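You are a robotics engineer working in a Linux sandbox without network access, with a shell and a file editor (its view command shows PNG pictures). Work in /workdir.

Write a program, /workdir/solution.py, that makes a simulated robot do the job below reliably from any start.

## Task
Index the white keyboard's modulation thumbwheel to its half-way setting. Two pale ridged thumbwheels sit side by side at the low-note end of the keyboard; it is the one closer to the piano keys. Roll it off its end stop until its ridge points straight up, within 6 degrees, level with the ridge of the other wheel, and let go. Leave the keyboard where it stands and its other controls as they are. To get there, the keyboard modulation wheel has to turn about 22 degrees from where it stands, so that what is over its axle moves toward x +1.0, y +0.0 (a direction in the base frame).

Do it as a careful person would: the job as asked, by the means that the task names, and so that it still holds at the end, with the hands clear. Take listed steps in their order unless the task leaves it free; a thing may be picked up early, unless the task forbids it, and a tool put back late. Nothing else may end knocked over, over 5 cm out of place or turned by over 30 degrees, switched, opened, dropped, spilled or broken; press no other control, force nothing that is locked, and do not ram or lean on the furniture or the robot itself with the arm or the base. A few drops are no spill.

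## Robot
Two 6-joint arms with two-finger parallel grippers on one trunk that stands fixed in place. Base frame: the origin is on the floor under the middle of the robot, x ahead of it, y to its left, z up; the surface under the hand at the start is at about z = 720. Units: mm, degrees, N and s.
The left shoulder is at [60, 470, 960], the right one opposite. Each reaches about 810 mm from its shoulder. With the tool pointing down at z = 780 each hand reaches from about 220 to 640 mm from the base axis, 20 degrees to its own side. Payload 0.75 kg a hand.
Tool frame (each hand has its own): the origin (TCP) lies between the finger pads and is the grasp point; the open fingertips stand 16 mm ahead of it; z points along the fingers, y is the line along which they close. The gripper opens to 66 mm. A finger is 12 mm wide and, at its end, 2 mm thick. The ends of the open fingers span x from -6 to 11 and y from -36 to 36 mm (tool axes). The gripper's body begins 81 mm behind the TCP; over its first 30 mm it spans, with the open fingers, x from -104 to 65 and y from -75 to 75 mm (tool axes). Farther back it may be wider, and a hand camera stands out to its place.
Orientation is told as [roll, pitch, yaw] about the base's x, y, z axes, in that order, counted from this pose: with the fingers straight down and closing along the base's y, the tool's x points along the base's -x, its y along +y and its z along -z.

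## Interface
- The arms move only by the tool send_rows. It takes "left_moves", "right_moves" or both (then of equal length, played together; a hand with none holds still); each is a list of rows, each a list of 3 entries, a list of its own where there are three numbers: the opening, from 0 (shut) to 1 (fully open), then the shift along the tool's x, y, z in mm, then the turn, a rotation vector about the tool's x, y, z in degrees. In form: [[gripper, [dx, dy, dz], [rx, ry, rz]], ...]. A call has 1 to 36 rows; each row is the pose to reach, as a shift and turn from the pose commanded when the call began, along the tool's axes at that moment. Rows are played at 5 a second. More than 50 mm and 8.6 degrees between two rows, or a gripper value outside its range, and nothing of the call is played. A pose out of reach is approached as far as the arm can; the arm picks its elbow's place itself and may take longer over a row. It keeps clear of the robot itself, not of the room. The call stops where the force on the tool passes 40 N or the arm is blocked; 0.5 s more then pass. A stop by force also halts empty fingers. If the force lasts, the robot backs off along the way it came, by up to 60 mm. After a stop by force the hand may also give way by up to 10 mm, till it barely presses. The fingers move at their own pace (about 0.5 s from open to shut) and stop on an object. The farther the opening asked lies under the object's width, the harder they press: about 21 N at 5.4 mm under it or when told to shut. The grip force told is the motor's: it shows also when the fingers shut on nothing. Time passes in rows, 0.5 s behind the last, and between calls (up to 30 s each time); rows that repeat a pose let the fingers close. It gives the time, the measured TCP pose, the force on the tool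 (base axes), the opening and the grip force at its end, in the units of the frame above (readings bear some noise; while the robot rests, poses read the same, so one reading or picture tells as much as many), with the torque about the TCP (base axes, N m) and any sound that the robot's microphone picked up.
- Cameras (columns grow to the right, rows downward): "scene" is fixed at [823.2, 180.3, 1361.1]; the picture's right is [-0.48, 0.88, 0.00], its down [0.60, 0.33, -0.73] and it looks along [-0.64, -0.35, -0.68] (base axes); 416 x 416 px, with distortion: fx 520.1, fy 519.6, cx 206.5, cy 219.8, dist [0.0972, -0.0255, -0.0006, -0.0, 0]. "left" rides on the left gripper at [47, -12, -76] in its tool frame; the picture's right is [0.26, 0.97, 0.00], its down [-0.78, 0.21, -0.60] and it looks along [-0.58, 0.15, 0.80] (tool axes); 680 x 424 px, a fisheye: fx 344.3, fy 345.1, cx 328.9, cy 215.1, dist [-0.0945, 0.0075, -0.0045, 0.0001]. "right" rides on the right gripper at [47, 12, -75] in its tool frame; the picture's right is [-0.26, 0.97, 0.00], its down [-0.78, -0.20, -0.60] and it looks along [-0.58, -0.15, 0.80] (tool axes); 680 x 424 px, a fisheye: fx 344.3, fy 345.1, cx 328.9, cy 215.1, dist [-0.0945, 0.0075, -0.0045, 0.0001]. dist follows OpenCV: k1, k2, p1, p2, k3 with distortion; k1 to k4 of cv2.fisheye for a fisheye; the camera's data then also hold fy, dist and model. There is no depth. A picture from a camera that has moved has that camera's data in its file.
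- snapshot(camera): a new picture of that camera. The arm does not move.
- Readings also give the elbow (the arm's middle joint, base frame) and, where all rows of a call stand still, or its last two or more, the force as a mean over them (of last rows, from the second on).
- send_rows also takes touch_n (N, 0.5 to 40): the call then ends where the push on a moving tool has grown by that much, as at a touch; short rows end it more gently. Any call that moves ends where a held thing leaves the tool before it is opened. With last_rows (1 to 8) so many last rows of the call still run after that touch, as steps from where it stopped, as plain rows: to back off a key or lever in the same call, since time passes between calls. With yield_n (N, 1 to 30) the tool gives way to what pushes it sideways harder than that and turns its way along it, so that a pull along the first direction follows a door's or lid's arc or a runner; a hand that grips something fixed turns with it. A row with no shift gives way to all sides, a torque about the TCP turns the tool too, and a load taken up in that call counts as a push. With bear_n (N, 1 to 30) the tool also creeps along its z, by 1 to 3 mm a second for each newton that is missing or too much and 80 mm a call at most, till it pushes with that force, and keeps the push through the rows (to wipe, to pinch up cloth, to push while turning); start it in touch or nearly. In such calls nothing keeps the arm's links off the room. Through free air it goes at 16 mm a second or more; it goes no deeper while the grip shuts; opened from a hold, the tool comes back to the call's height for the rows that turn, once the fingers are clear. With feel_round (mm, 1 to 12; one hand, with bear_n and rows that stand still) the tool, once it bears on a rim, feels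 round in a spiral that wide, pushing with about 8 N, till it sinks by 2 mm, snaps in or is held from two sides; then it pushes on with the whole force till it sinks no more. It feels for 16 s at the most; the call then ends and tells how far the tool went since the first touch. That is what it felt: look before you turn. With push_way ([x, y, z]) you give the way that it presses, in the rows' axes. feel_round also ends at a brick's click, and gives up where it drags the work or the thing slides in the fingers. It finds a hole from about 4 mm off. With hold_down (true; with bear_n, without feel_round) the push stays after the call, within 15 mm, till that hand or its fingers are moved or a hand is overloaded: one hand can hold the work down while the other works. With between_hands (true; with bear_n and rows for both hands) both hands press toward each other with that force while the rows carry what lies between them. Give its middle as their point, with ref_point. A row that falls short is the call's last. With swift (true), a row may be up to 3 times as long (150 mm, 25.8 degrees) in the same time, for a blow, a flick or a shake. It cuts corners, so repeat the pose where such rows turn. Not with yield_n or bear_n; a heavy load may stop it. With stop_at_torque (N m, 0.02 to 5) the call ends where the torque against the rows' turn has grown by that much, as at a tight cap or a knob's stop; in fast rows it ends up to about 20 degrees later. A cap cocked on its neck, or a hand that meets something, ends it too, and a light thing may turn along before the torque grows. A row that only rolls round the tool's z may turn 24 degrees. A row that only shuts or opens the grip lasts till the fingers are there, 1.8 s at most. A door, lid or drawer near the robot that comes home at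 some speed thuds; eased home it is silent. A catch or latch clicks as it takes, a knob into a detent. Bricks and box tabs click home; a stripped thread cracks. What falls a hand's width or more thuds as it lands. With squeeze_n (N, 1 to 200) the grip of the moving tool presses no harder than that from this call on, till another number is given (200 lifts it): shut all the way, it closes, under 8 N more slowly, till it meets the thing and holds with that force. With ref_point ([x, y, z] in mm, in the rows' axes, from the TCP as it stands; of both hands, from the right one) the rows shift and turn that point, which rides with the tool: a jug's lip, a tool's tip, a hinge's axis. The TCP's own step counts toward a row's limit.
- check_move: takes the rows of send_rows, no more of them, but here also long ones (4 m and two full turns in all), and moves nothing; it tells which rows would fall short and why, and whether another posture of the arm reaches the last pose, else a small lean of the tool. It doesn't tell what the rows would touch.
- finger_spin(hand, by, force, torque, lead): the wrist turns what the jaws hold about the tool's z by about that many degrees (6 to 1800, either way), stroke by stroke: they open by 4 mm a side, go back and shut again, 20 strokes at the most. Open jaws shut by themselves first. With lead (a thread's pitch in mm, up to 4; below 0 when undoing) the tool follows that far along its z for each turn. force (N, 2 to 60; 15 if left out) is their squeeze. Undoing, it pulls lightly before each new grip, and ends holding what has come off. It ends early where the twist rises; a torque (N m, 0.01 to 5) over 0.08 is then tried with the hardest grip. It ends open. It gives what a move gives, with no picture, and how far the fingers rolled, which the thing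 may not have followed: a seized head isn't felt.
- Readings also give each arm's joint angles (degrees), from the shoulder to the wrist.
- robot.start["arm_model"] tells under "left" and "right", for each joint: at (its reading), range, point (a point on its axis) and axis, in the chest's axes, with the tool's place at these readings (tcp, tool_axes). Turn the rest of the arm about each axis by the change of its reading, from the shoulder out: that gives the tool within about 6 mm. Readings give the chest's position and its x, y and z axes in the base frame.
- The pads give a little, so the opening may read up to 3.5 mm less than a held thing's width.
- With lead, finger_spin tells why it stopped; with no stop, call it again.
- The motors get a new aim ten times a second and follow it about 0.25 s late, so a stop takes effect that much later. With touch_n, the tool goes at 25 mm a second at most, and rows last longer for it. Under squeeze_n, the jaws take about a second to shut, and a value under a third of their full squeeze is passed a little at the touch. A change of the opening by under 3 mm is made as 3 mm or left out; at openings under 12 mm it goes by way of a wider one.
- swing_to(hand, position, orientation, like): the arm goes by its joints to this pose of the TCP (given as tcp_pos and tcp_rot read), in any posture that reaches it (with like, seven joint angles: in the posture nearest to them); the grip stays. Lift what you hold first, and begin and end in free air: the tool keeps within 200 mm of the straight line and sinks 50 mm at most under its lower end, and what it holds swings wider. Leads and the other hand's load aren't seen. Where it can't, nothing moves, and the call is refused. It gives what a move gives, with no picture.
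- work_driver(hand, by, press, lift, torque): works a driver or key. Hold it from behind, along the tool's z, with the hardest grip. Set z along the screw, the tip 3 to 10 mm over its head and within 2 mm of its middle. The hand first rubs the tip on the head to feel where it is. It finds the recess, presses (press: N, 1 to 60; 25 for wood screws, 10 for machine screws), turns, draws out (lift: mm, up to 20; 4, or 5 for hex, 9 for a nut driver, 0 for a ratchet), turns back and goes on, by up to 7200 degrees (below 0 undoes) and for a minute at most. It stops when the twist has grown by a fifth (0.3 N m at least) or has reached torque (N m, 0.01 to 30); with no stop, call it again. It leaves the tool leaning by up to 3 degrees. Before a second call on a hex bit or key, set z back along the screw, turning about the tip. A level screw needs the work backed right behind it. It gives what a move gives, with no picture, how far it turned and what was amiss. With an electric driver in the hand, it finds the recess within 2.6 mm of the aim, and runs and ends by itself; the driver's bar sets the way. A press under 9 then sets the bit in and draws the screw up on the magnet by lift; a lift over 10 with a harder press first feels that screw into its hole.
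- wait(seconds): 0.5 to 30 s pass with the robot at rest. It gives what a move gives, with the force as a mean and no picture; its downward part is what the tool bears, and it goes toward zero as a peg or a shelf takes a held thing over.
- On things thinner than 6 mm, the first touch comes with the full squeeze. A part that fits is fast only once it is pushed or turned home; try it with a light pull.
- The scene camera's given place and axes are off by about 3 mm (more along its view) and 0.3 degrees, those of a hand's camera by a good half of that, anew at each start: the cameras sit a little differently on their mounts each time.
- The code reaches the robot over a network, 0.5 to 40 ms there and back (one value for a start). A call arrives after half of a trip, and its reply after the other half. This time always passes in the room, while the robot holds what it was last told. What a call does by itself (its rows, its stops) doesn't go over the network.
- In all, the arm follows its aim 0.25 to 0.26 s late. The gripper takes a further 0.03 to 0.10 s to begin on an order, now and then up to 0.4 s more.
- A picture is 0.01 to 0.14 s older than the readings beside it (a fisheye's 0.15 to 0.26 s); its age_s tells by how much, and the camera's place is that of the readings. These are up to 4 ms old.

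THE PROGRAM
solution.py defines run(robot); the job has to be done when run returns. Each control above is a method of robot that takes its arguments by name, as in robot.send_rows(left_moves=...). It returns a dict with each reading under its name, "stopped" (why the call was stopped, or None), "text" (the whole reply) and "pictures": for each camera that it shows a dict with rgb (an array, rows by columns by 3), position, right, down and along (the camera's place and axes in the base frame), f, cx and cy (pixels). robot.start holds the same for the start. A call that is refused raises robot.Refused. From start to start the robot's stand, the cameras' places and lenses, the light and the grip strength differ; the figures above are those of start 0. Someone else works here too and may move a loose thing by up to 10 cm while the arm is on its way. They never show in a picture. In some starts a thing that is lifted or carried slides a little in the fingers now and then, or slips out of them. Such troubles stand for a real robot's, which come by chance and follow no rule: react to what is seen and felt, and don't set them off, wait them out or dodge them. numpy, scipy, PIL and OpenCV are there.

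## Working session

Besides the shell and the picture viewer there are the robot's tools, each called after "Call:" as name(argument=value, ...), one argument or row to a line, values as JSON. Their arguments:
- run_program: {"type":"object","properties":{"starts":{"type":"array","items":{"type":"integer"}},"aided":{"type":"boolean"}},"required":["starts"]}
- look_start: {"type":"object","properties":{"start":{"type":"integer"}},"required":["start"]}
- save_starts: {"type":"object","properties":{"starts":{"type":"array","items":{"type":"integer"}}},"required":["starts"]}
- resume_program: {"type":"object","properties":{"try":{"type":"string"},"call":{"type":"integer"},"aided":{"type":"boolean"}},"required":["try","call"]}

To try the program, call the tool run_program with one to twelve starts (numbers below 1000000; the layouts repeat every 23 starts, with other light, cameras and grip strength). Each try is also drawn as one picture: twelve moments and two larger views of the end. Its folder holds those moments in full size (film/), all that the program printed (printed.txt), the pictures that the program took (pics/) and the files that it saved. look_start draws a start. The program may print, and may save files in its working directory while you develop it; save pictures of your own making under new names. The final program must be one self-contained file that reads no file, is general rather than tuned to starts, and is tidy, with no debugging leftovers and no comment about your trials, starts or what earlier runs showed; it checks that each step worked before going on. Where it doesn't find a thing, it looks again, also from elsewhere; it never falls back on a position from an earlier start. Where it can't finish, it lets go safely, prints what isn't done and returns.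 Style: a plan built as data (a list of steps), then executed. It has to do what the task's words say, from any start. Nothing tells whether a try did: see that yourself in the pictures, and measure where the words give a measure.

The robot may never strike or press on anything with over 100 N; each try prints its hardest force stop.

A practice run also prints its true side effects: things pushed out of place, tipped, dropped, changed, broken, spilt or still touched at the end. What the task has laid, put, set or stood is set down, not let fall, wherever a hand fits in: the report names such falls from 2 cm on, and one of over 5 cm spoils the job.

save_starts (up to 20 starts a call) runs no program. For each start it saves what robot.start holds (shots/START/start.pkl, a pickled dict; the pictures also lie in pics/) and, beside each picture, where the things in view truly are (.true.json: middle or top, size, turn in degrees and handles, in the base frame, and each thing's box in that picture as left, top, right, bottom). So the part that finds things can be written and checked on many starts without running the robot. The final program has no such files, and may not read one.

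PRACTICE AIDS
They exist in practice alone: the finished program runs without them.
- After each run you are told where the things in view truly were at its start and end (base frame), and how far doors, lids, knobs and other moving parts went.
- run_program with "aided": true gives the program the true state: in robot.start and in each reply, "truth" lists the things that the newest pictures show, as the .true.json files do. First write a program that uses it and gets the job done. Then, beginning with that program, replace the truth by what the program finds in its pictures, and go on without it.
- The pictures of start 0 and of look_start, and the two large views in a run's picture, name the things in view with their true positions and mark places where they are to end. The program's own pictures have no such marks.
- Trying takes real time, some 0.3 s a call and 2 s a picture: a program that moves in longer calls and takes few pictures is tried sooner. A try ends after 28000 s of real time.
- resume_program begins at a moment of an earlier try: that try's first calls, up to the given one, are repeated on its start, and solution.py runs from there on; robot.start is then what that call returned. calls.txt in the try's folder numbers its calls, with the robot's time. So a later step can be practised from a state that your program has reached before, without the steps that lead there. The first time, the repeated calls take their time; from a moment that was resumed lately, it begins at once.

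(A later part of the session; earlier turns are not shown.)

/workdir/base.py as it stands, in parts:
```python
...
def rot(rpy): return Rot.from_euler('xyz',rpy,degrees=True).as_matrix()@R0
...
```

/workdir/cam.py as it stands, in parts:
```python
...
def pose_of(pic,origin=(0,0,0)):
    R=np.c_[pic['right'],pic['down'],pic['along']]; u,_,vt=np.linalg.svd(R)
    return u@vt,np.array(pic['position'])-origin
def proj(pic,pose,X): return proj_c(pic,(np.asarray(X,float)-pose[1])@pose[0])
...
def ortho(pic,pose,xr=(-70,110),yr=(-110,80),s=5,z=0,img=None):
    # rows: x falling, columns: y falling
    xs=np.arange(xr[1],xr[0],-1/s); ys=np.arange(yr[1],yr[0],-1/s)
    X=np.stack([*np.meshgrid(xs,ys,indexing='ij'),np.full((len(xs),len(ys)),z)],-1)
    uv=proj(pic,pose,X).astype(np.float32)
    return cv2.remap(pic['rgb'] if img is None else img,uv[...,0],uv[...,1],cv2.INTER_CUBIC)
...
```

View /workdir/v/a.png

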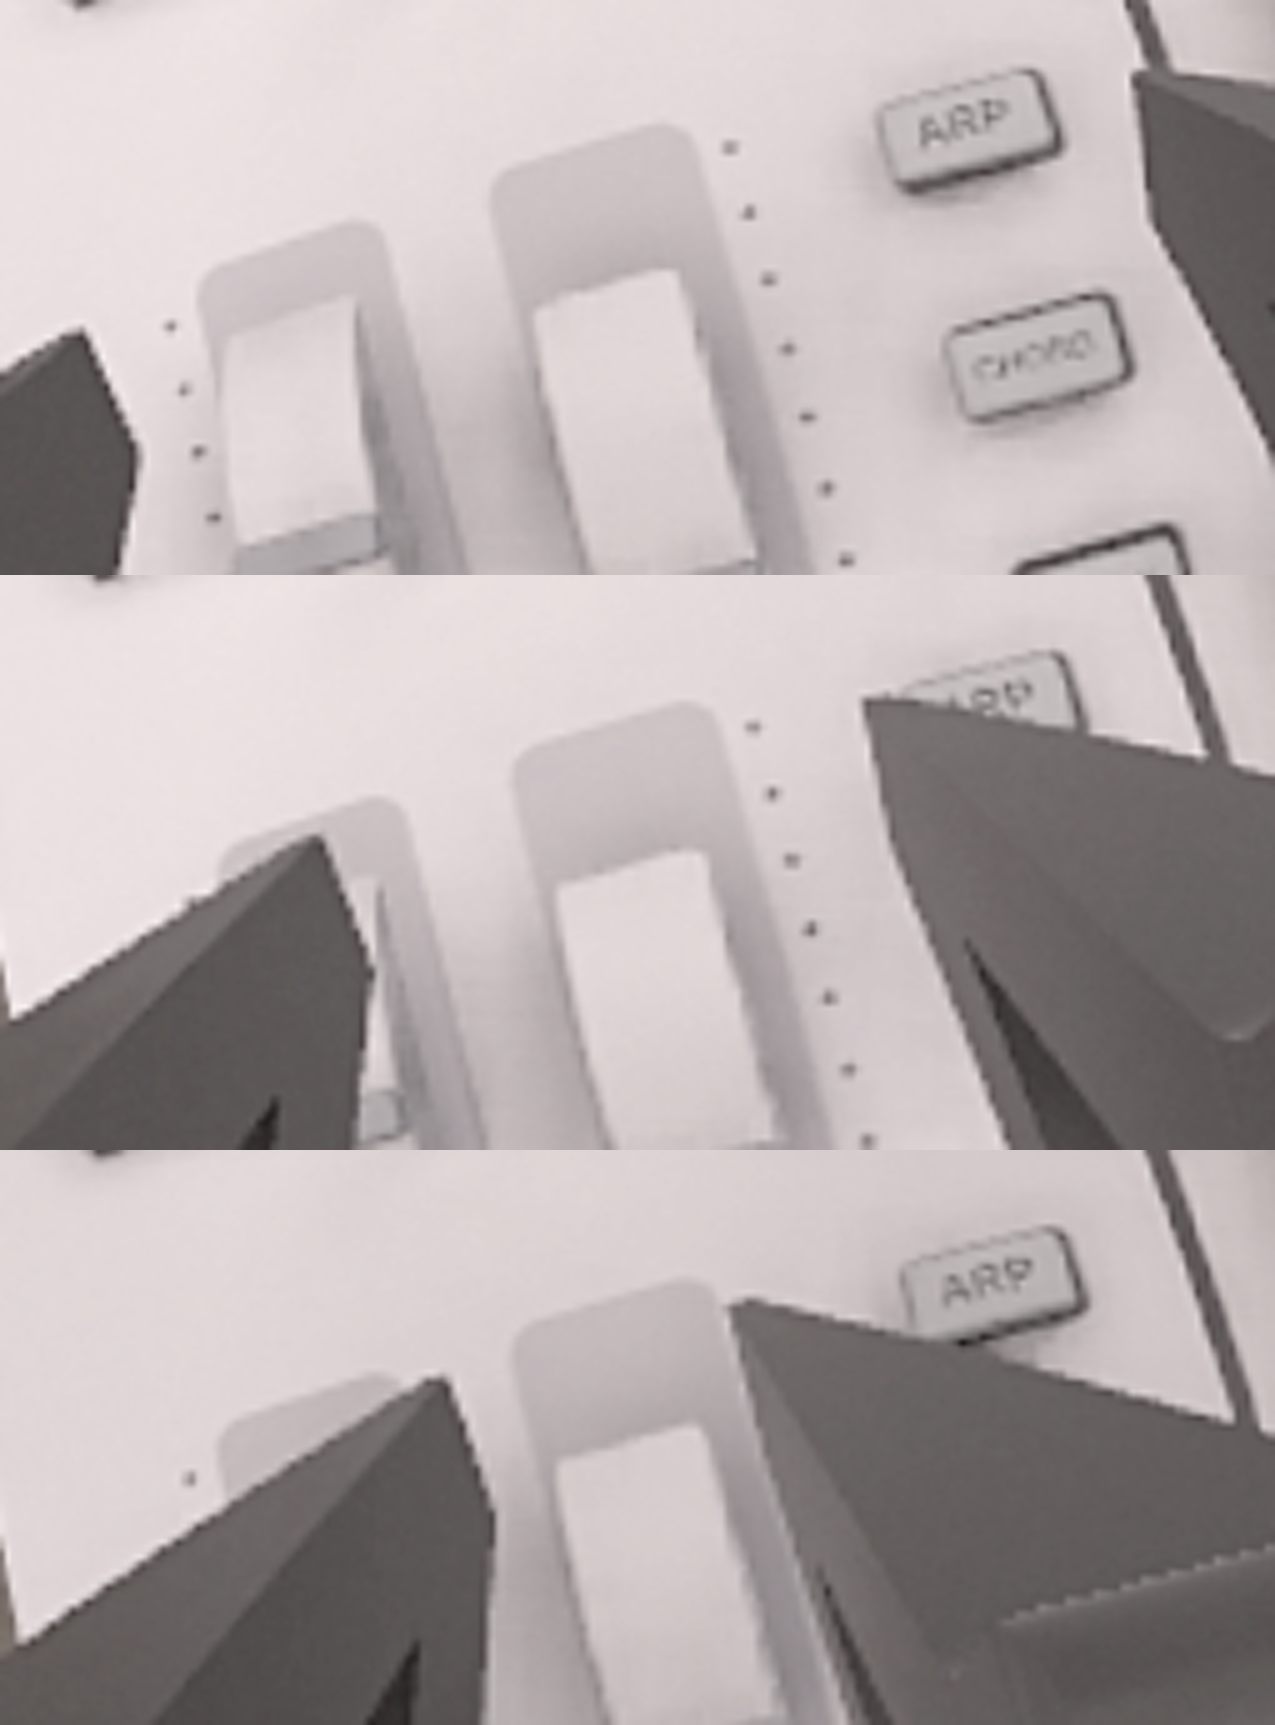

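View /workdir/v/b.png

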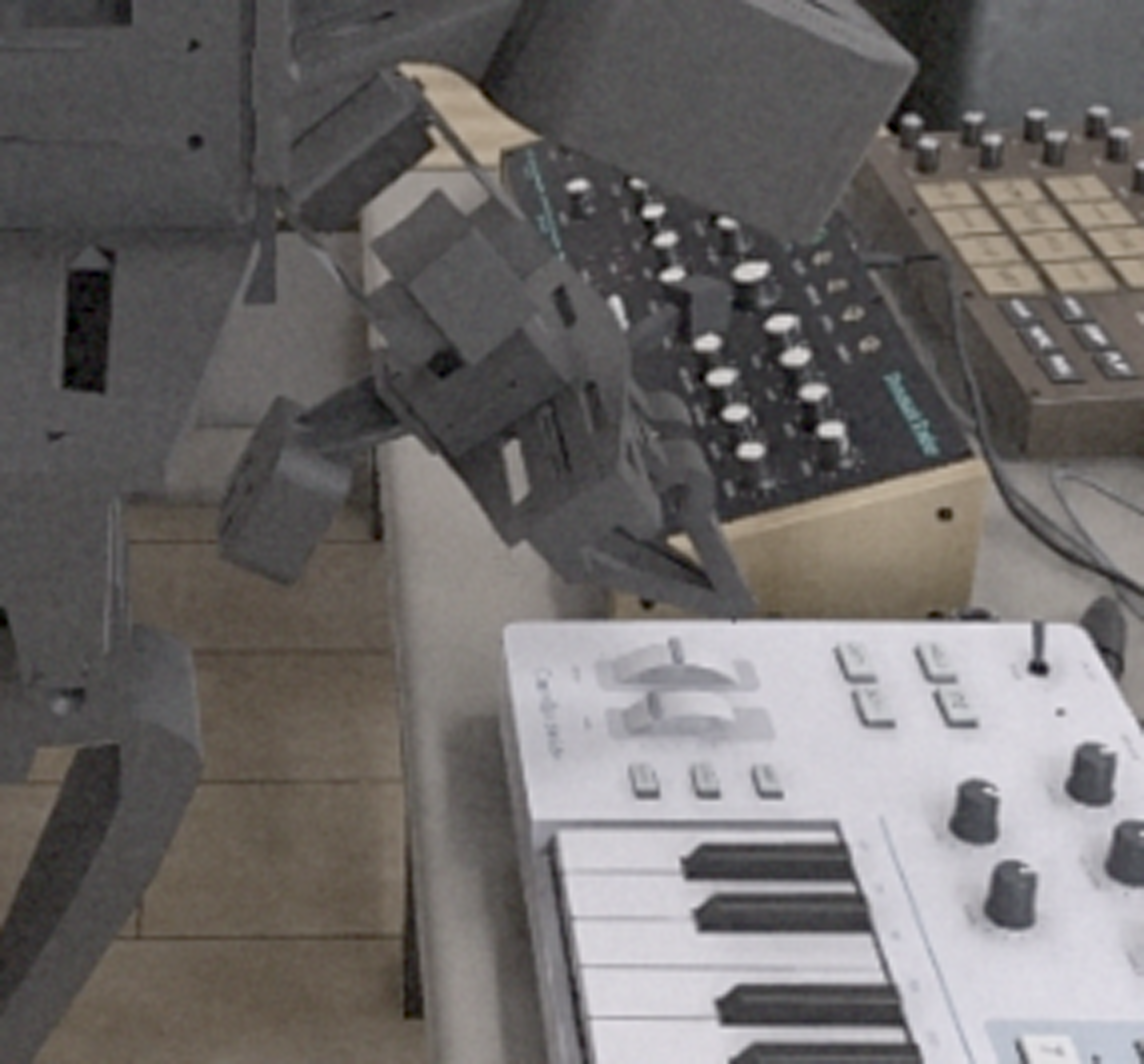

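```bash
cd /workdir; cat > an4.py <<'EOF'
from cam import *
from base import rot
np.set_printoptions(precision=2,suppress=True,linewidth=200)
L=pickle.load(open('runs/003_start5/log.pkl','rb'))
def P(u,v): return [205+(u+.5)/5-.5,100+((v%575)+.5)/5-.5]
l=L[2];pic=l['rep']['pictures']['right']
Rt=rot(l['last']['right_tcp_rot']);pt=np.array(l['last']['right_tcp_pos'])
Rc,pc=pose_of(pic); Rc=Rt.T@Rc; pc=Rt.T@(pc-pt); print(Rc,pc)
obs={'A':[(-33,P(84,328)),(33,P(1133,72)),(-16.45,P(321,832)),(16.45,P(863,698)),(-8.5,P(445,1377)),(8.5,P(727,1303))],
'B':[(-33,P(140,455)),(33,P(1148,215)),(-16.45,P(374,970)),(16.45,P(893,850)),(-8.5,P(495,1520))]}
for k,o in obs.items():
    def f(p): return np.concatenate([proj(pic,(Rc,pc),[p[0],p[1]+y+np.sign(y)*p[3],p[2]])-uv for y,uv in o])
    r=least_squares(f,[5,0,16,0]); print(k,r.x,r.fun)
EOF
python3 an4.py
```

```text
[[-0.26 -0.78 -0.58]
 [ 0.97 -0.2  -0.15]
 [ 0.   -0.6   0.8 ]] [ 47.78  12.86 -74.7 ]
A [ 9.32  0.46 17.57  0.11] [-0.35 -0.37 -0.09  0.3  -0.06 -0.04 -0.12  0.5   0.06 -0.71  0.42  0.3 ]
B [-0.73  0.36 17.63  0.06] [ 0.16 -0.18  0.49  1.52 -0.19 -0.19 -0.21 -0.08 -0.3  -1.09]
```

```bash
cd /workdir; cat > an5.py <<'EOF'
from cam import *
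import json
def wy(i):
    for c in ['scene','left','right']:
        for o in json.load(open(f'shots/{i}/pics/000_{c}.true.json'))['things']:
            if 'modulation' in o['name']: return o['pivot'][1]
if __name__=='__main__':
    ims=[]
    for i in range(20):
        s=pickle.load(open(f'shots/{i}/start.pkl','rb'))
        pic=s['pictures']['scene']
        ims.append(ortho(pic,pose_of(pic,(508,wy(i),758)),(-100,140),(-250,130),1))
    cv2.imwrite('v/a.png',np.vstack([np.hstack(ims[r*4:r*4+4]) for r in range(5)])[...,::-1])
    L=pickle.load(open('runs/003_start5/log.pkl','rb'))
    ims=[l['rep']['pictures']['right']['rgb'] for l in L if 'right' in l['rep']['pictures']]
    L=pickle.load(open('runs/003_start4/log.pkl','rb'))
    im2=[l['rep']['pictures']['left']['rgb'] for l in L if 'left' in l['rep']['pictures']]
    cv2.imwrite('v/b.png',np.vstack([np.hstack([im2[i],ims[i]]) for i in (1,5,14)])[...,::-1])
EOF
python3 an5.py
```

```text
(no output)
```

View /workdir/v/a.png

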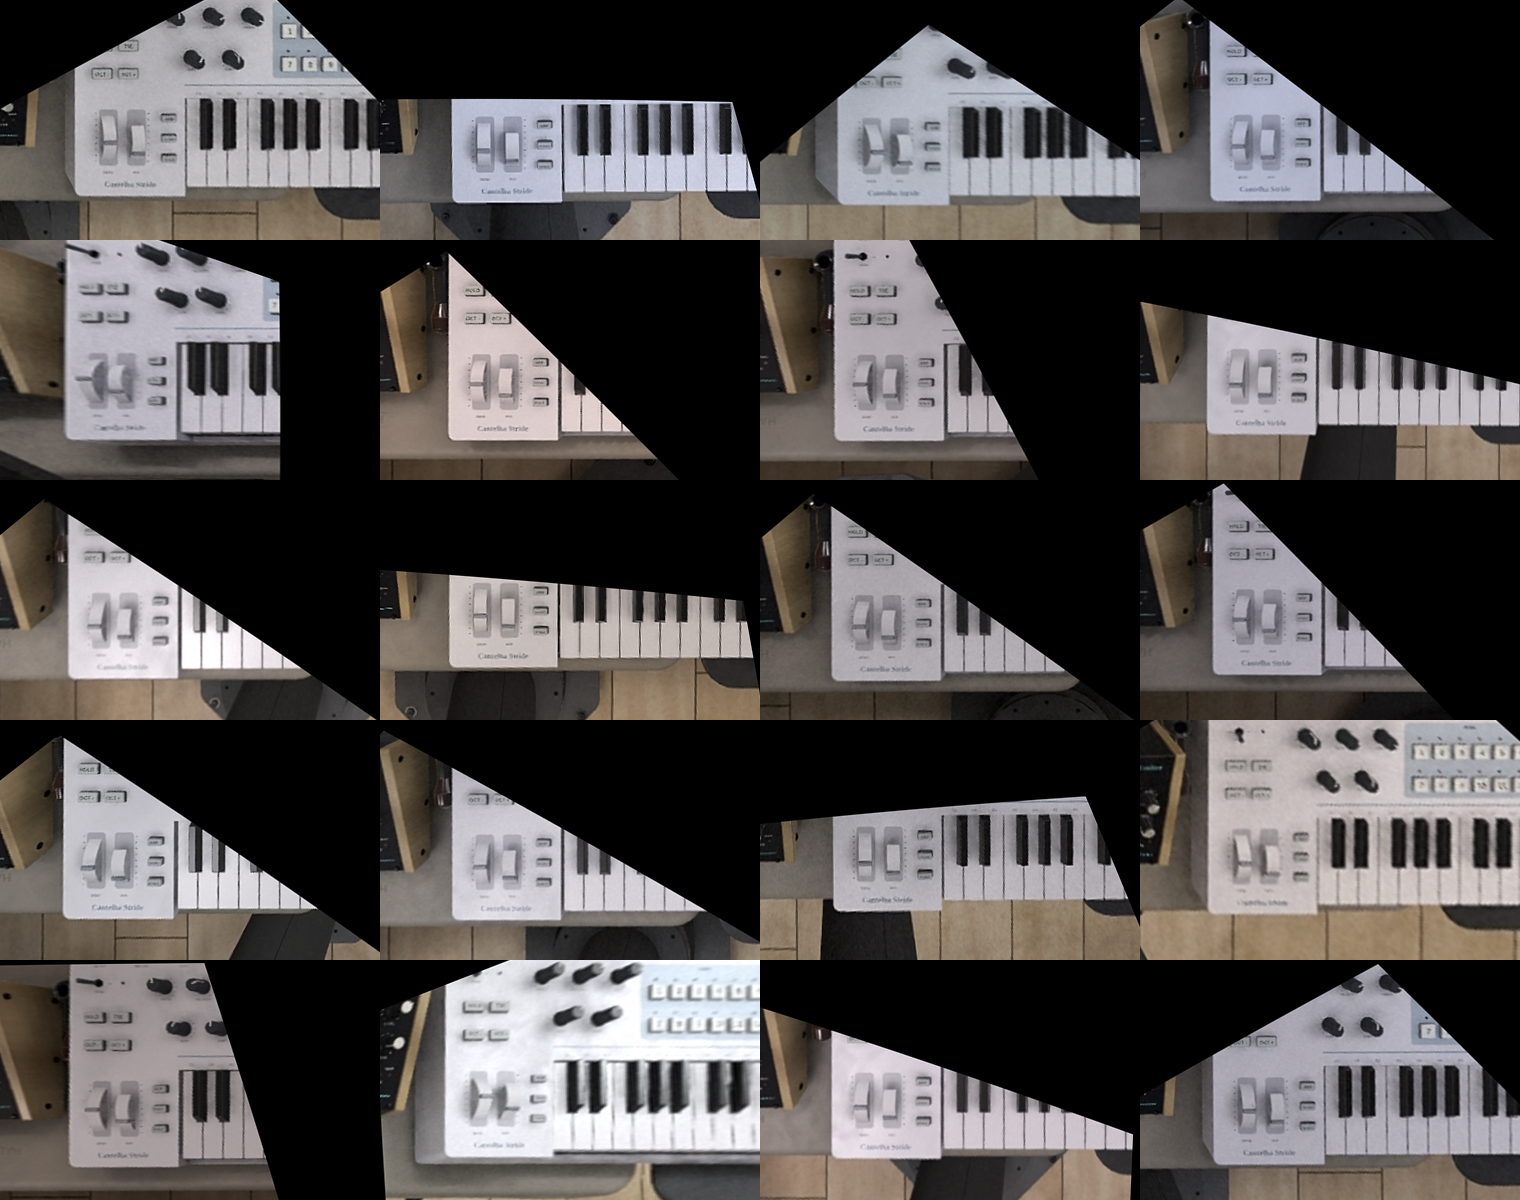

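View /workdir/v/b.png

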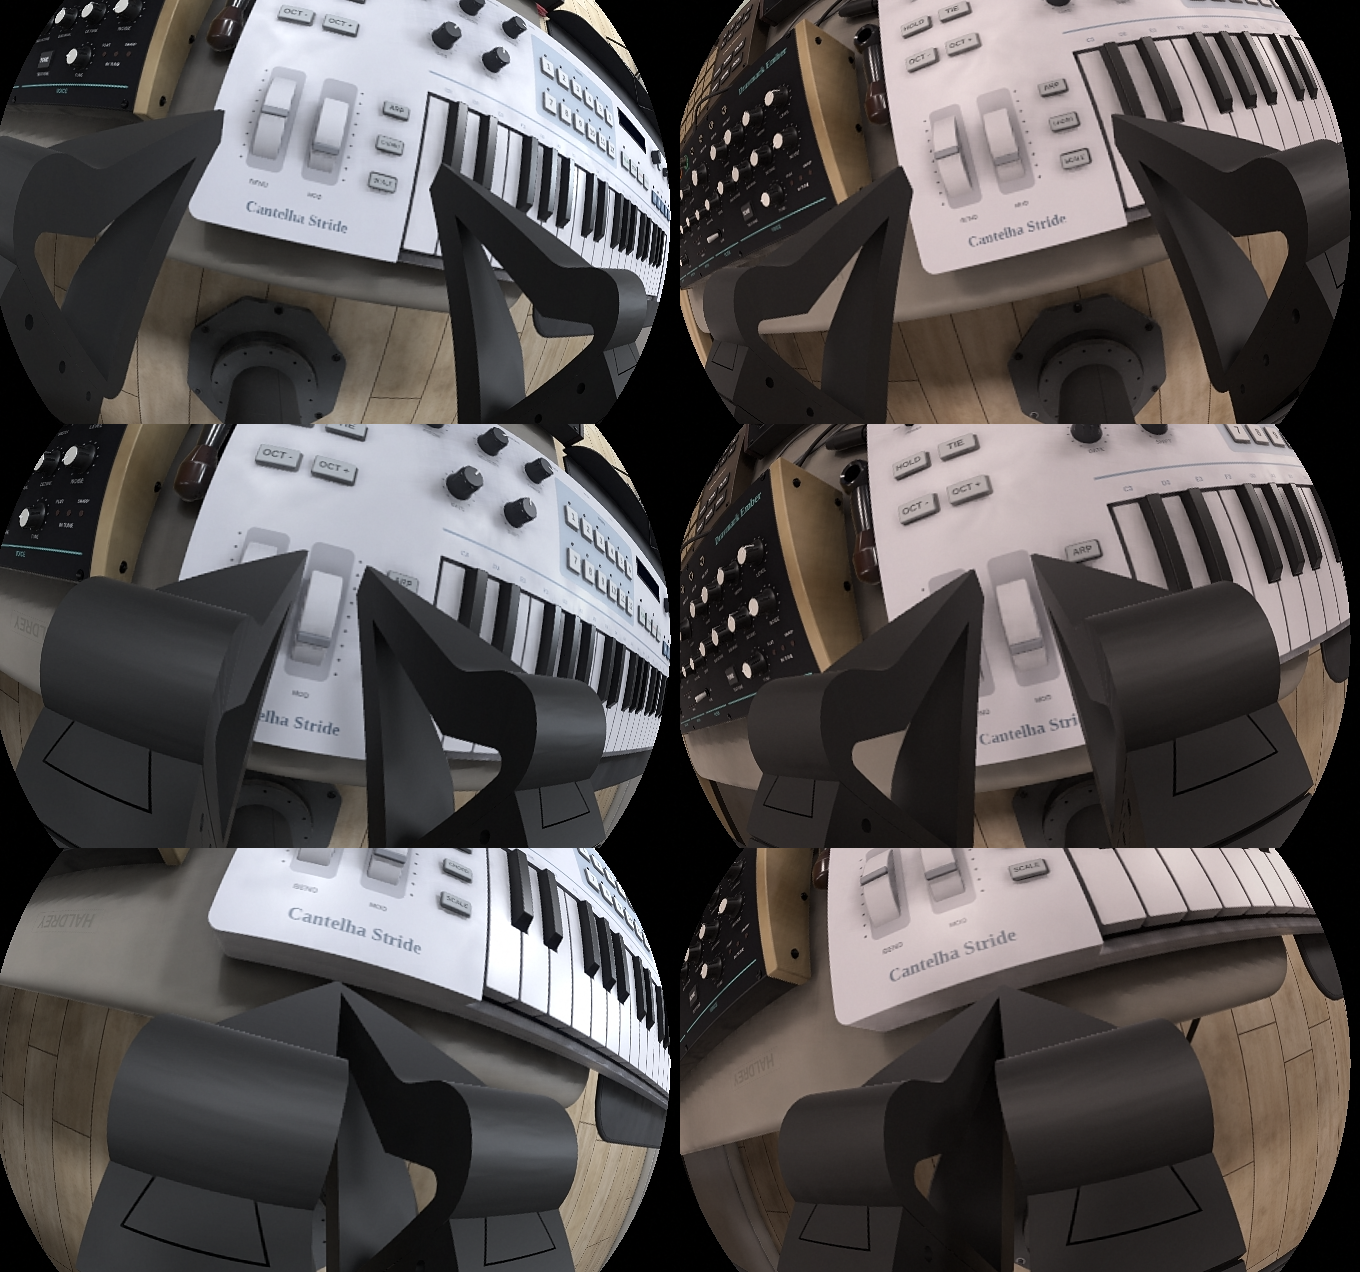

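```bash
cd /workdir; cat > vis.py <<'EOF'
import cv2
import numpy as np
from scipy.spatial.transform import Rotation

def turn(rotvec_deg):
    return Rotation.from_rotvec(np.asarray(rotvec_deg, float), degrees=True).as_matrix()

def frame(rotation, origin):
    pose = np.eye(4)
    pose[:3, :3], pose[:3, 3] = rotation, origin
    return pose

def carry(pose, points):
    return np.asarray(points, float) @ pose[:3, :3].T + pose[:3, 3]

inv = np.linalg.inv

class View:
    def __init__(self, picture):
        self.picture = picture
        self.grey = picture["rgb"].astype(np.float32).mean(axis=2) + 1.0
        axes = np.column_stack([picture[k] for k in ("right", "down", "along")])
        self.read_pose = frame(Rotation.from_matrix(axes).as_matrix(), picture["position"])

    def pixels(self, pose, points):
        p, k = self.picture, self.picture["dist"]
        x, y, z = np.moveaxis(carry(inv(pose), points), -1, 0)
        r = np.hypot(x, y) + 1e-9
        angle = np.arctan2(r, z)
        if p["model"] == "fisheye":
            a2 = angle ** 2
            s = angle * (1 + a2 * (k[0] + a2 * (k[1] + a2 * (k[2] + a2 * k[3])))) / r
            u, v = x * s, y * s
        else:
            z = np.maximum(z, 1e-3)
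            a, b, r2 = x / z, y / z, (r / z) ** 2
            s = 1 + r2 * (k[0] + r2 * (k[1] + r2 * k[4]))
            u = a * s + 2 * k[2] * a * b + k[3] * (r2 + 2 * a * a)
            v = b * s + 2 * k[3] * a * b + k[2] * (r2 + 2 * b * b)
        uv = np.stack([p["cx"] + p["f"] * u, p["cy"] + p["fy"] * v], axis=-1)
        limit = 1.02 if p["model"] == "fisheye" else 0.8
        return np.where((angle < limit)[..., None], uv, -1e3)

    def sample(self, uv, blur=0.0):
        image = cv2.GaussianBlur(self.grey, (0, 0), blur) if blur else self.grey
        flat = np.asarray(uv, np.float32).reshape(len(uv), -1, 2)
        out = cv2.remap(image, flat[..., 0], flat[..., 1], cv2.INTER_LINEAR, borderValue=np.nan)
        return out.reshape(np.shape(uv)[:-1])

BLACK_KEYS = (-71, -93.5, -131, -153.5, -176)
def sketch(step, yaw):
    fine, half = 2, 160
    size = 2 * half * fine
    tone, known = np.zeros((2, size, size), np.float32)
    def box(image, x0, x1, y0, y1, value):
        image[int((x0 + half) * fine):int((x1 + half) * fine), int((y0 + half) * fine):int((y1 + half) * fine)] = value
    box(known, -68, 75, -145, 72, 1)
    tone[:] = 0.5
    box(tone, -58, 100, -48.5, 61, 1)
    box(tone, -50, 100, -160, 0, 1)
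    box(tone, -50, 38, -50.5, -48.5, 0.2)
    box(tone, 36, 38, -160, -48.5, 0.3)
    for y in BLACK_KEYS[:4]:
        box(tone, -11, 38, y - 5.5, y + 5.5, 0.15)
    for y in np.arange(-71, -150, -20.4):
        box(tone, -50, 38 if abs(y + 112) < 5 else -11, y - 0.5, y + 0.5, 0.3)
    for y in (0, 28):
        box(tone, -28, 28, y - 9, y + 9, 0.75)
        box(tone, -19, 19, y - 6, y + 6, 0.92)
    for x, y, a, b in [(-20, -32, 4, 7), (0, -32, 4, 7), (20, -32, 4, 7), (64, 8, 5, 10), (64, 34, 5, 10)]:
        box(tone, x - a, x + a, y - b, y + b, 0.65)
    box(tone, -48, -44, -20, 31, 0.8)
    spin = cv2.getRotationMatrix2D((size / 2 - 0.5, size / 2 - 0.5), yaw, 1)
    n = int(2 * half / step) | 1
    return [cv2.resize(cv2.warpAffine(a, spin, (size, size), borderMode=cv2.BORDER_REPLICATE), (n, n), interpolation=cv2.INTER_AREA) for a in (tone, known)], 2 * half / n

def detail(image, valid, step):
    def mean(sigma):
        return cv2.GaussianBlur(image * valid, (0, 0), sigma / step) / (cv2.GaussianBlur(valid, (0, 0), sigma / step) + 1e-4)
    return (mean(1.8) - mean(9)) * valid

def search_panel(view, pose, centre, reach, yaws, heights=(0,), mask=None):
    best = (-1, None)
    for height in heights:
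        _, step = sketch(2.0, 0)
        n = int((reach + 100) / step)
        axis = np.arange(-n, n + 1) * step
        x, y = np.meshgrid(centre[0] + axis, centre[1] + axis, indexing="ij")
        uv = view.pixels(pose, np.stack([x, y, np.full_like(x, centre[2] + height)], -1))
        top = view.sample(uv, 0.8)
        valid = np.isfinite(top).astype(np.float32)
        if mask is not None:
            valid *= cv2.remap(mask, *np.moveaxis(uv.astype(np.float32), -1, 0), cv2.INTER_NEAREST)
        top = detail(np.nan_to_num(top), valid, step)
        for yaw in yaws:
            (tone, known), _ = sketch(2.0, yaw)
            tone = detail(tone, known, step)
            def sweep(a, b): return cv2.filter2D(a, -1, b, borderType=cv2.BORDER_CONSTANT)
            area = sweep(valid, known)
            score = sweep(top, tone) / np.sqrt(np.maximum(sweep(top * top, known) * sweep(valid, tone * tone), 1.0))
            share = area / known.sum()
            score *= np.clip(share / 0.5, 0, 1)
            score[(abs(x - centre[0]) > reach) | (abs(y - centre[1]) > reach)] = -1
            i = np.unravel_index(score.argmax(), score.shape)
            if score[i] > best[0]:
                best = (float(score[i]), frame(turn([0, 0, yaw]), [x[i], y[i], centre[2] + height]))
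    return best
EOF
cat > an6.py <<'EOF'
from vis import *
import pickle,time
from an5 import wy
np.set_printoptions(precision=1,suppress=True,linewidth=200)
for i in range(20):
    s=pickle.load(open(f'shots/{i}/start.pkl','rb'))
    v=View(s['pictures']['scene']);t=time.time()
    sc,T=search_panel(v,v.read_pose,(500,0,758),330,range(-30,31,5))
    print(i,round(sc,2),T[:3,3]-[508,wy(i),758],np.degrees(np.arctan2(T[1,0],T[0,0])).round(),round(time.time()-t,2))
for run,side,y in (('003_start5','right',-10),('003_start4','left',40),('002_start0','right',-60)):
    for l in pickle.load(open(f'runs/{run}/log.pkl','rb')):
        if side not in l['rep']['pictures']: continue
        v=View(l['rep']['pictures'][side])
        sc,T=search_panel(v,v.read_pose,(508,y,758),120,range(-15,16,3),(-12,0,12))
        print(l['tag'],round(sc,2),T[:3,3]-[508,y,758],np.degrees(np.arctan2(T[1,0],T[0,0])).round())
EOF
python3 an6.py
```

```text
0 0.86 [ 1.9 -5.6  0. ] 0.0 0.36
1 0.86 [-4.  -2.2  0. ] 0.0 0.34
2 0.73 [-6.  -9.9  0. ] 0.0 0.33
3 0.82 [-2.  -1.6  0. ] 0.0 0.33
4 0.77 [-2.   3.7  0. ] 0.0 0.34
5 0.84 [-2.   0.1  0. ] 0.0 0.34
6 0.82 [-2.  -5.6  0. ] 0.0 0.34
7 0.87 [3.9 3.7 0. ] 0.0 0.34
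8 0.83 [-0.   0.1  0. ] 0.0 0.34
9 0.88 [9.9 2.4 0. ] 0.0 0.34
10 0.84 [-2.  -2.2  0. ] 0.0 0.34
11 0.82 [ 3.9 -1.9  0. ] 0.0 0.34
12 0.83 [-0.  4.  0.] 0.0 0.34
13 0.83 [-2.  -1.9  0. ] 0.0 0.34
14 0.84 [ 7.9 -1.9  0. ] 0.0 0.34
15 0.78 [3.9 2.  0. ] 0.0 0.35
16 0.83 [-8.   0.1  0. ] 0.0 0.34
17 0.78 [-0.  8.  0.] 0.0 0.35
18 0.87 [-0.  -1.9  0. ] 0.0 0.35
19 0.83 [-6.  -3.9  0. ] 0.0 0.36
high 0.77 [-2.  6.  0.] 3.0
mid 0.73 [-2.  6.  0.] 3.0
g1 0.57 [-2.  4.  0.] 3.0
g0.75 0.56 [-2.  4.  0.] 3.0
g0.5 0.56 [0. 4. 0.] 3.0
g0.25 0.57 [-2.  4.  0.] 3.0
g0.1 0.59 [-2.  4.  0.] 3.0
g0 0.67 [-2.  4.  0.] 3.0
(-50, 0, 850) 0.7 [-2.  8.  0.] 3.0
(-60, 0, 810) 0.74 [-4.  8.  0.] 3.0
(-40, 0, 795) 0.71 [-4.  8.  0.] 3.0
(-20, 0, 795) 0.68 [-4.  6.  0.] 3.0
(-40, -30, 795) 0.66 [-6.  8.  0.] 3.0
(-40, 20, 795) 0.71 [-2.  8.  0.] 3.0
(-75, 0, 795) 0.81 [-4.  8.  0.] 3.0
(20, 0, 800) 0.64 [-2.  4.  0.] 3.0
high 0.77 [ 2. -4.  0.] 0.0
mid 0.72 [ 2. -4.  0.] 0.0
g1 0.49 [ 0. -4.  0.] 0.0
g0.75 0.43 [ 0. -4.  0.] 0.0
g0.5 0.48 [ 0. -4.  0.] 0.0
g0.25 0.46 [ 2. -4.  0.] 0.0
g0.1 0.47 [ 2. -4.  0.] 0.0
g0 0.54 [ 2. -4.  0.] 0.0
(-50, 0, 850) 0.7 [ 2. -4.  0.] 0.0
(-60, 0, 810) 0.73 [ 2. -6.  0.] 0.0
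(-40, 0, 795) 0.69 [ 2. -6.  0.] 0.0
(-20, 0, 795) 0.61 [ 2. -6.  0.] 0.0
(-40, -30, 795) 0.66 [ 2. -6.  0.] 0.0
(-40, 20, 795) 0.66 [ 4. -8.  0.] -3.0
(-75, 0, 795) 0.7 [ 2.  -9.9  0. ] 0.0
(20, 0, 800) 0.49 [ 2. -4.  0.] 0.0
high 0.76 [ -8.   0. -12.] -6.0
(0, 0, 880, [0, 0, 0]) 0.71 [ -8.  -4. -12.] -6.0
(20, 0, 830, [0, 0, 0]) 0.66 [-9.9  0.   0. ] -6.0
(20, 0, 805, [0, 0, 0]) 0.61 [-8.  0.  0.] -6.0
(-10, 0, 805, [0, 0, 0]) 0.56 [ -2.  -11.9 -12. ] -9.0
(-25, 0, 805, [0, 0, 0]) 0.48 [ -2.  -13.9 -12. ] -9.0
(40, 14, 810, [0, 0, 0]) 0.62 [ -6.  -6. -12.] -6.0
(0, -20, 810, [0, 0, 45]) 0.6 [  2.  -11.9 -12. ] -9.0
(0, -20, 810, [0, 0, 90]) 0.56 [  0.  -11.9   0. ] -9.0
(0, 10, 810, [0, 0, 90]) 0.59 [-6.  -9.9  0. ] -9.0
(0, 40, 810, [0, 0, 90]) 0.79 [ -8.  -6. -12.] -9.0
(0, 0, 850, [0, 0, 0]) 0.6 [ -4.   -9.9 -12. ] -9.0
(0, 0, 810, [0, 30, 0]) 0.49 [-21.9 -87.5   0. ] -6.0
(0, 0, 810, [0, -25, 0]) 0.58 [  4.  -6. -12.] -12.0
```

```bash
cd /workdir; cat > vis2.py <<'EOF'
from vis import *
PAR=dict(slot_x=28.,slot_w=9.,side=61.,front=-58.,bed_y=-48.5,bed_x=38.,blue=52.,dot_a=-12.,dot_b=40.,key0=-71.,pitch=20.43,key_z=-2.,bend=28.,frontz=0.,sidez=0.,cheek=-48.5,dotp=6.,dot0=0.,slot_c=0.)
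def marks(P=PAR):
    M=[]
    def seg(name,kind,a,b,n,count=None):
        a,b=np.array(a,float),np.array(b,float)
        k=count
        for t in np.linspace(0,1,k): M.append((name,kind,a+(b-a)*t,np.array(n,float)))
    sx,w=P['slot_x'],P['slot_w']
    for nm,y in (('m',0),('b',P['bend'])):
        for s in (1,-1):
            c=P['slot_c']
            seg(f'end{nm}{s}',1,(c+s*sx,y-5,0),(c+s*sx,y+5,0),(-s,0,0),6)
            for t in (1,-1):
                seg(f'side{nm}{s}{t}',1,(s*18,y+t*w,0),(s*24,y+t*w,0),(0,-t,0),4)
    seg('side',1,(-50,P['side'],P['sidez']),(100,P['side'],P['sidez']),(0,1,0),31)
    seg('front',1,(P['front'],-45,P['frontz']),(P['front'],52,P['frontz']),(-1,0,0),20)
    seg('bedy',1,(-46,P['bed_y'],0),(35,P['bed_y'],0),(0,-1,0),21)
    for y in (-58,-82,-105,-119):
        seg('bedx',1,(P['bed_x'],y-3,0),(P['bed_x'],y+3,0),(-1,0,0),3)
    seg('blue',0,(P['blue'],-52,0),(P['blue'],-120,0),(1,0,0),14)
    for k in range(3):
        y=P['key0']-k*P['pitch']
        seg(f'gap{k}',0,(-46,y,P['key_z']),(-16,y,P['key_z']),(0,1,0),7)
    for y in (P['dot_a'],P['dot_b']):
        for k in range(-4,5): M.append(('dot%d'%(y>0),2,np.array([P['dot0']+k*P['dotp'],y,0.]),np.array([1.,0,0])))
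    return [m[0] for m in M],np.array([m[1] for m in M]),np.array([m[2] for m in M]),np.array([m[3] for m in M])

def peak(response):
    i=np.clip(response.argmax(axis=1),1,response.shape[1]-2); r=np.arange(len(i))
    a,b,c=response[r,i-1],response[r,i],response[r,i+1]
    ok=(b>=a)&(b>=c)
    return i+np.clip(0.5*(a-c)/np.minimum(a-2*b+c,-1e-9),-1,1),np.where(ok,b,0)

def measure(view,pose,model,reach):
    """returns index, target pixel, unit normal"""
    _,kind,pts,nor=model
    uv=view.pixels(pose,pts)
    tang=view.pixels(pose,pts+0.5*np.cross(nor,[0,0,1]))-uv
    tang/=np.linalg.norm(tang,axis=1,keepdims=True)+1e-9
    n=np.stack([-tang[:,1],tang[:,0]],1)
    n*=np.sign(((view.pixels(pose,pts+0.5*nor)-uv)*n).sum(1))[:,None]
    white=np.nanpercentile(view.sample(uv[:,None]-4*n[:,None]),75)
    pad=6
    offs=np.arange(-2*reach-pad,2*reach+pad+1)/2
    grid=uv[:,None,None]+offs[None,:,None,None]*n[:,None,None]+np.array([-1.5,0,1.5])[None,None,:,None]*tang[:,None,None]
    prof=view.sample(grid,0.7).mean(2)
    def at(k): return prof[:,pad+k:len(offs)-pad+k]
    step=(at(-2)-at(2))/at(-4); line=(np.minimum(at(-5),at(5))+0.5*(at(-5)+at(5))-2*at(0))/(at(-5)+at(5))
    resp=np.where((kind==1)[:,None],step,line)
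    resp=np.nan_to_num(resp*(at(-5)>0.45*white))
    o=offs[pad:-pad]
    i,s=peak(resp*np.exp(-0.5*(o/(1.2*reach))**2) if reach>2 else resp)
    d=o[0]+i/2
    good=(kind<2)&(s>0.03)
    idx=list(np.flatnonzero(good));tgt=list((uv+d[:,None]*n)[good]);nn=list(n[good])
    if reach<=5:
        dots=np.flatnonzero(kind==2)
        o=np.arange(-2*reach,2*reach+1)/2
        win=np.stack(np.meshgrid(o,o),-1)
        g=uv[dots,None,None]+win
        wide=view.sample(g,2.2)
        blob=np.nan_to_num((wide-view.sample(g,0.9))/wide*(wide>0.5*white))
        for k,b in zip(dots,blob):
            r,c=np.unravel_index(b.argmax(),b.shape)
            (cu,),(su,)=peak(b[r][None]);(cv,),(sv,)=peak(b[:,c][None])
            if min(su,sv)>0.025:
                t=uv[k]+o[0]+np.array([cu,cv])/2
                idx+=[k,k];tgt+=[t,t];nn+=[np.array([1.,0]),np.array([0,1.])]
    return np.array(idx,int),np.array(tgt).reshape(-1,2),np.array(nn).reshape(-1,2)

def nudge(pose,x):
    return frame(turn(x[:3]),x[3:])@pose

def fit(view,pose,model,reaches=(10,7,5,3,2,2),prior=(4.,10.)):
    start=pose; pts=model[2]; x=np.zeros(6)
    W=np.diag([1/prior[0]]*3+[1/prior[1]]*3)
    for reach in reaches:
        idx,tgt,n=measure(view,nudge(start,x),model,reach)
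        if len(idx)<20: return None
        def res(x): return ((view.pixels(nudge(start,x),pts[idx])-tgt)*n).sum(1)
        for it in range(5):
            r=res(x); J=np.stack([(res(x+1e-3*e)-r)/1e-3 for e in np.eye(6)],1)
            scale=max(0.25*reach,0.5)
            w=1/(1+(r/scale)**2)/(0.8*scale)**2
            H=J.T@(w[:,None]*J)+W@W
            x=x-np.linalg.solve(H,J.T@(w*r)+W@W@x)
    r=res(x)
    return nudge(start,x),dict(idx=idx,tgt=tgt,n=n,r=r,cov=np.linalg.inv(H))
EOF
cat > an7.py <<'EOF'
from vis2 import *
import pickle,time
np.set_printoptions(precision=2,suppress=True,linewidth=200)
model=marks()
out=[];ims=[]
for run,side,y in (('003_start5','right',-10),('003_start4','left',40),('002_start0','right',-60)):
    for l in pickle.load(open(f'runs/{run}/log.pkl','rb')):
        if side not in l['rep']['pictures']: continue
        v=View(l['rep']['pictures'][side])
        sc,T=search_panel(v,v.read_pose,(508,y,758),40,range(-12,13,3),(-12,0,12))
        f=fit(v,inv(T)@v.read_pose,model)
        if f is None: print('none');continue
        pose,i=f
        T=v.read_pose@inv(pose)
        print(l['tag'][:18].ljust(18),round(sc,2),T[:3,3]-[508,y,758],Rotation.from_matrix(T[:3,:3]).as_rotvec(degrees=True),len(i['r']),(abs(i['r'])<.7).sum(),np.median(abs(i['r'])).round(2),np.sqrt(np.diag(i['cov'])))
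        out.append((run,l['tag'],v,pose,i))
pickle.dump(out,open('fits.pkl','wb'))
def draw(v,pose,i):
    im=cv2.resize(v.picture['rgb'][:330,140:540],None,fx=3,fy=3,interpolation=cv2.INTER_CUBIC)
    for p in v.pixels(pose,model[2]): cv2.circle(im,tuple(((p-[140,0]+.5)*3).astype(int)),1,(0,0,255),-1)
    for p,r in zip(i['tgt'],i['r']): cv2.circle(im,tuple(((p-[140,0]+.5)*3).astype(int)),3,(0,200,0) if abs(r)<.7 else (255,0,0),1)
    return im
cv2.imwrite('v/a.png',np.vstack([draw(*out[k][2:]) for k in (2,21)])[...,::-1])
EOF
python3 an7.py
```

```text
high               0.77 [-0.91  5.66  0.11] [-0.82 -0.38  2.99] 198 177 0.21 [0.11 0.2  0.06 0.06 0.04 0.14]
mid                0.73 [-1.61  4.9   0.41] [-0.97  0.2   2.98] 187 174 0.28 [0.08 0.15 0.05 0.04 0.03 0.1 ]
g1                 0.57 [-1.3   3.72  0.17] [-1.02  0.13  3.03] 174 152 0.26 [0.08 0.11 0.04 0.03 0.03 0.07]
g0.75              0.56 [-1.38  3.21  0.52] [-0.93  0.25  3.07] 146 134 0.26 [0.08 0.12 0.04 0.03 0.04 0.08]
g0.5               0.56 [-0.97  3.15  0.16] [-0.84  0.16  3.16] 135 119 0.24 [0.08 0.12 0.04 0.03 0.04 0.09]
g0.25              0.57 [-0.98  3.18  0.16] [-0.7   0.33  3.25] 109 94 0.22 [0.1  0.16 0.05 0.05 0.05 0.09]
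g0.1               0.58 [-0.92  3.11 -0.04] [-0.61  0.15  3.24] 105 86 0.26 [0.14 0.18 0.08 0.05 0.07 0.1 ]
g0                 0.67 [-0.94  3.03 -0.35] [-0.29 -0.07  3.33] 108 93 0.29 [0.14 0.2  0.08 0.06 0.07 0.08]
(-50, 0, 850)      0.7 [-1.76  6.18 -0.52] [-0.43 -0.16  3.04] 173 159 0.19 [0.09 0.14 0.06 0.06 0.04 0.09]
(-60, 0, 810)      0.73 [-2.14  6.75 -0.77] [-0.36 -0.05  3.03] 164 152 0.14 [0.09 0.13 0.05 0.06 0.04 0.08]
(-40, 0, 795)      0.7 [-2.31  6.15 -0.78] [-0.4  -0.02  3.06] 157 142 0.18 [0.08 0.11 0.05 0.05 0.03 0.06]
(-20, 0, 795)      0.67 [-1.77  5.16 -0.81] [-0.71 -0.35  3.08] 135 126 0.28 [0.09 0.14 0.06 0.06 0.04 0.08]
(-40, -30, 795)    0.66 [-4.38  6.12 -1.38] [-0.33  0.05  3.08] 149 128 0.15 [0.06 0.09 0.06 0.05 0.03 0.06]
(-40, 20, 795)     0.71 [-0.83  5.89 -0.37] [-0.39 -0.13  3.  ] 150 142 0.18 [0.08 0.13 0.05 0.05 0.03 0.07]
(-75, 0, 795)      0.81 [-3.41  7.82 -1.  ] [-0.4  -0.82  2.96] 125 94 0.31 [0.08 0.16 0.06 0.05 0.04 0.08]
(20, 0, 800)       0.63 [-0.41  2.39 -0.42] [0.31 0.38 3.4 ] 78 70 0.17 [0.18 0.19 0.09 0.07 0.11 0.09]
high               0.77 [ 2.29 -3.3   6.51] [ 0.19 -1.13 -0.65] 193 175 0.18 [0.14 0.17 0.06 0.06 0.03 0.14]
mid                0.71 [ 1.04 -3.53  6.25] [-0.04 -0.59 -0.74] 176 144 0.21 [0.11 0.16 0.05 0.04 0.03 0.1 ]
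g1                 0.48 [ 0.67 -3.33  5.63] [ 0.14 -0.03 -0.62] 176 141 0.24 [0.08 0.13 0.04 0.02 0.03 0.07]
g0.75              0.43 [ 0.36 -3.37  5.71] [-0.01  0.05 -0.58] 146 120 0.22 [0.09 0.14 0.04 0.03 0.03 0.07]
g0.5               0.48 [ 0.48 -3.45  5.9 ] [ 0.07  0.24 -0.51] 130 115 0.19 [0.09 0.15 0.04 0.03 0.03 0.08]
g0.25              0.46 [ 0.76 -3.6   5.85] [-0.05  0.24 -0.56] 122 111 0.21 [0.1  0.16 0.05 0.03 0.03 0.08]
g0.1               0.46 [ 0.55 -3.57  5.98] [ 0.14  0.37 -0.47] 101 91 0.17 [0.11 0.19 0.05 0.03 0.04 0.09]
g0                 0.54 [ 0.71 -3.6   5.67] [ 0.01  0.04 -0.56] 88 79 0.21 [0.16 0.37 0.08 0.06 0.06 0.19]
(-50, 0, 850)      0.71 [ 1.65 -4.32  6.34] [ 0.45 -0.95 -0.59] 178 170 0.17 [0.09 0.11 0.06 0.05 0.03 0.1 ]
(-60, 0, 810)      0.74 [ 1.24 -5.02  6.46] [ 0.45 -0.99 -0.6 ] 177 164 0.19 [0.08 0.09 0.06 0.06 0.03 0.09]
(-40, 0, 795)      0.7 [ 1.1  -5.1   6.33] [ 0.46 -0.98 -0.59] 175 162 0.19 [0.07 0.08 0.05 0.04 0.03 0.07]
(-20, 0, 795)      0.61 [ 0.85 -4.56  5.87] [ 0.27 -1.05 -0.71] 138 129 0.23 [0.09 0.13 0.06 0.05 0.03 0.08]
(-40, -30, 795)    0.66 [ 0.75 -4.61  6.48] [ 0.4  -0.97 -0.58] 173 157 0.24 [0.07 0.09 0.06 0.04 0.03 0.07]
(-40, 20, 795)     0.69 [ 0.79 -5.77  5.85] [ 0.4  -1.06 -0.76] 163 140 0.16 [0.07 0.07 0.06 0.05 0.03 0.08]
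(-75, 0, 795)      0.72 [ 0.17 -6.32  7.17] [ 0.69 -1.41 -0.6 ] 122 97 0.27 [0.09 0.09 0.07 0.06 0.05 0.12]
(20, 0, 800)       0.5 [ 1.08 -3.51  5.64] [ 0.29  0.37 -0.42] 71 64 0.13 [0.21 0.31 0.09 0.05 0.09 0.19]
high               0.75 [-8.04 -0.89 -3.91] [ 1.59  1.77 -7.2 ] 196 189 0.18 [0.15 0.21 0.07 0.07 0.04 0.18]
(0, 0, 880, [0, 0, 0.71 [-6.54 -3.97 -0.9 ] [ 1.74  1.72 -7.19] 201 197 0.25 [0.14 0.18 0.06 0.06 0.03 0.15]
(20, 0, 830, [0, 0 0.66 [-5.76 -3.55 -1.21] [ 1.8   2.27 -7.36] 188 181 0.17 [0.1  0.14 0.06 0.05 0.03 0.11]
(20, 0, 805, [0, 0 0.61 [-3.56 -4.22 -0.28] [ 1.79  2.06 -7.71] 158 152 0.2 [0.08 0.12 0.06 0.05 0.03 0.09]
(-10, 0, 805, [0,  0.52 [-3.2  -9.04 -0.27] [ 1.79  1.14 -8.37] 98 93 0.2 [0.11 0.32 0.08 0.11 0.05 0.18]
(-25, 0, 805, [0,  0.41 [ -3.43 -11.46  -1.05] [ 1.76  1.03 -8.45] 72 66 0.13 [0.13 0.39 0.09 0.08 0.07 0.23]
(40, 14, 810, [0,  0.62 [-4.89 -4.28 -0.5 ] [ 1.92  2.09 -7.51] 174 163 0.15 [0.09 0.12 0.05 0.05 0.03 0.09]
(0, -20, 810, [0,  0.58 [  0.9  -12.06  -2.04] [ 0.93  0.77 -8.86] 85 85 0.12 [0.23 0.15 0.09 0.1  0.04 0.42]
(0, -20, 810, [0,  0.56 [  1.34 -12.76   0.48] [ 1.14  1.86 -8.62] 98 91 0.22 [0.14 0.29 0.09 0.08 0.06 0.21]
(0, 10, 810, [0, 0 0.59 [ -4.52 -10.72   0.08] [ 0.92  2.99 -8.47] 139 117 0.29 [0.11 0.21 0.07 0.06 0.04 0.17]
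(0, 40, 810, [0, 0 0.79 [ -8.14 -10.    -1.84] [ 1.37  2.78 -7.88] 132 117 0.2 [0.22 0.22 0.07 0.1  0.07 0.24]
(0, 0, 850, [0, 0, 0.58 [-4.67 -9.52 -1.03] [ 1.77  1.17 -8.24] 116 111 0.2 [0.13 0.23 0.09 0.08 0.05 0.16]
(0, 0, 810, [0, 30 0.41 [ -7.   -11.05  -0.43] [ 0.83  2.01 -7.35] 77 74 0.17 [0.19 0.66 0.1  0.07 0.09 0.38]
(0, 0, 810, [0, -2 0.61 [ 0.91 -9.75 -5.37] [ 5.59  1.76 -8.07] 164 154 0.15 [0.05 0.09 0.07 0.11 0.03 0.08]
```

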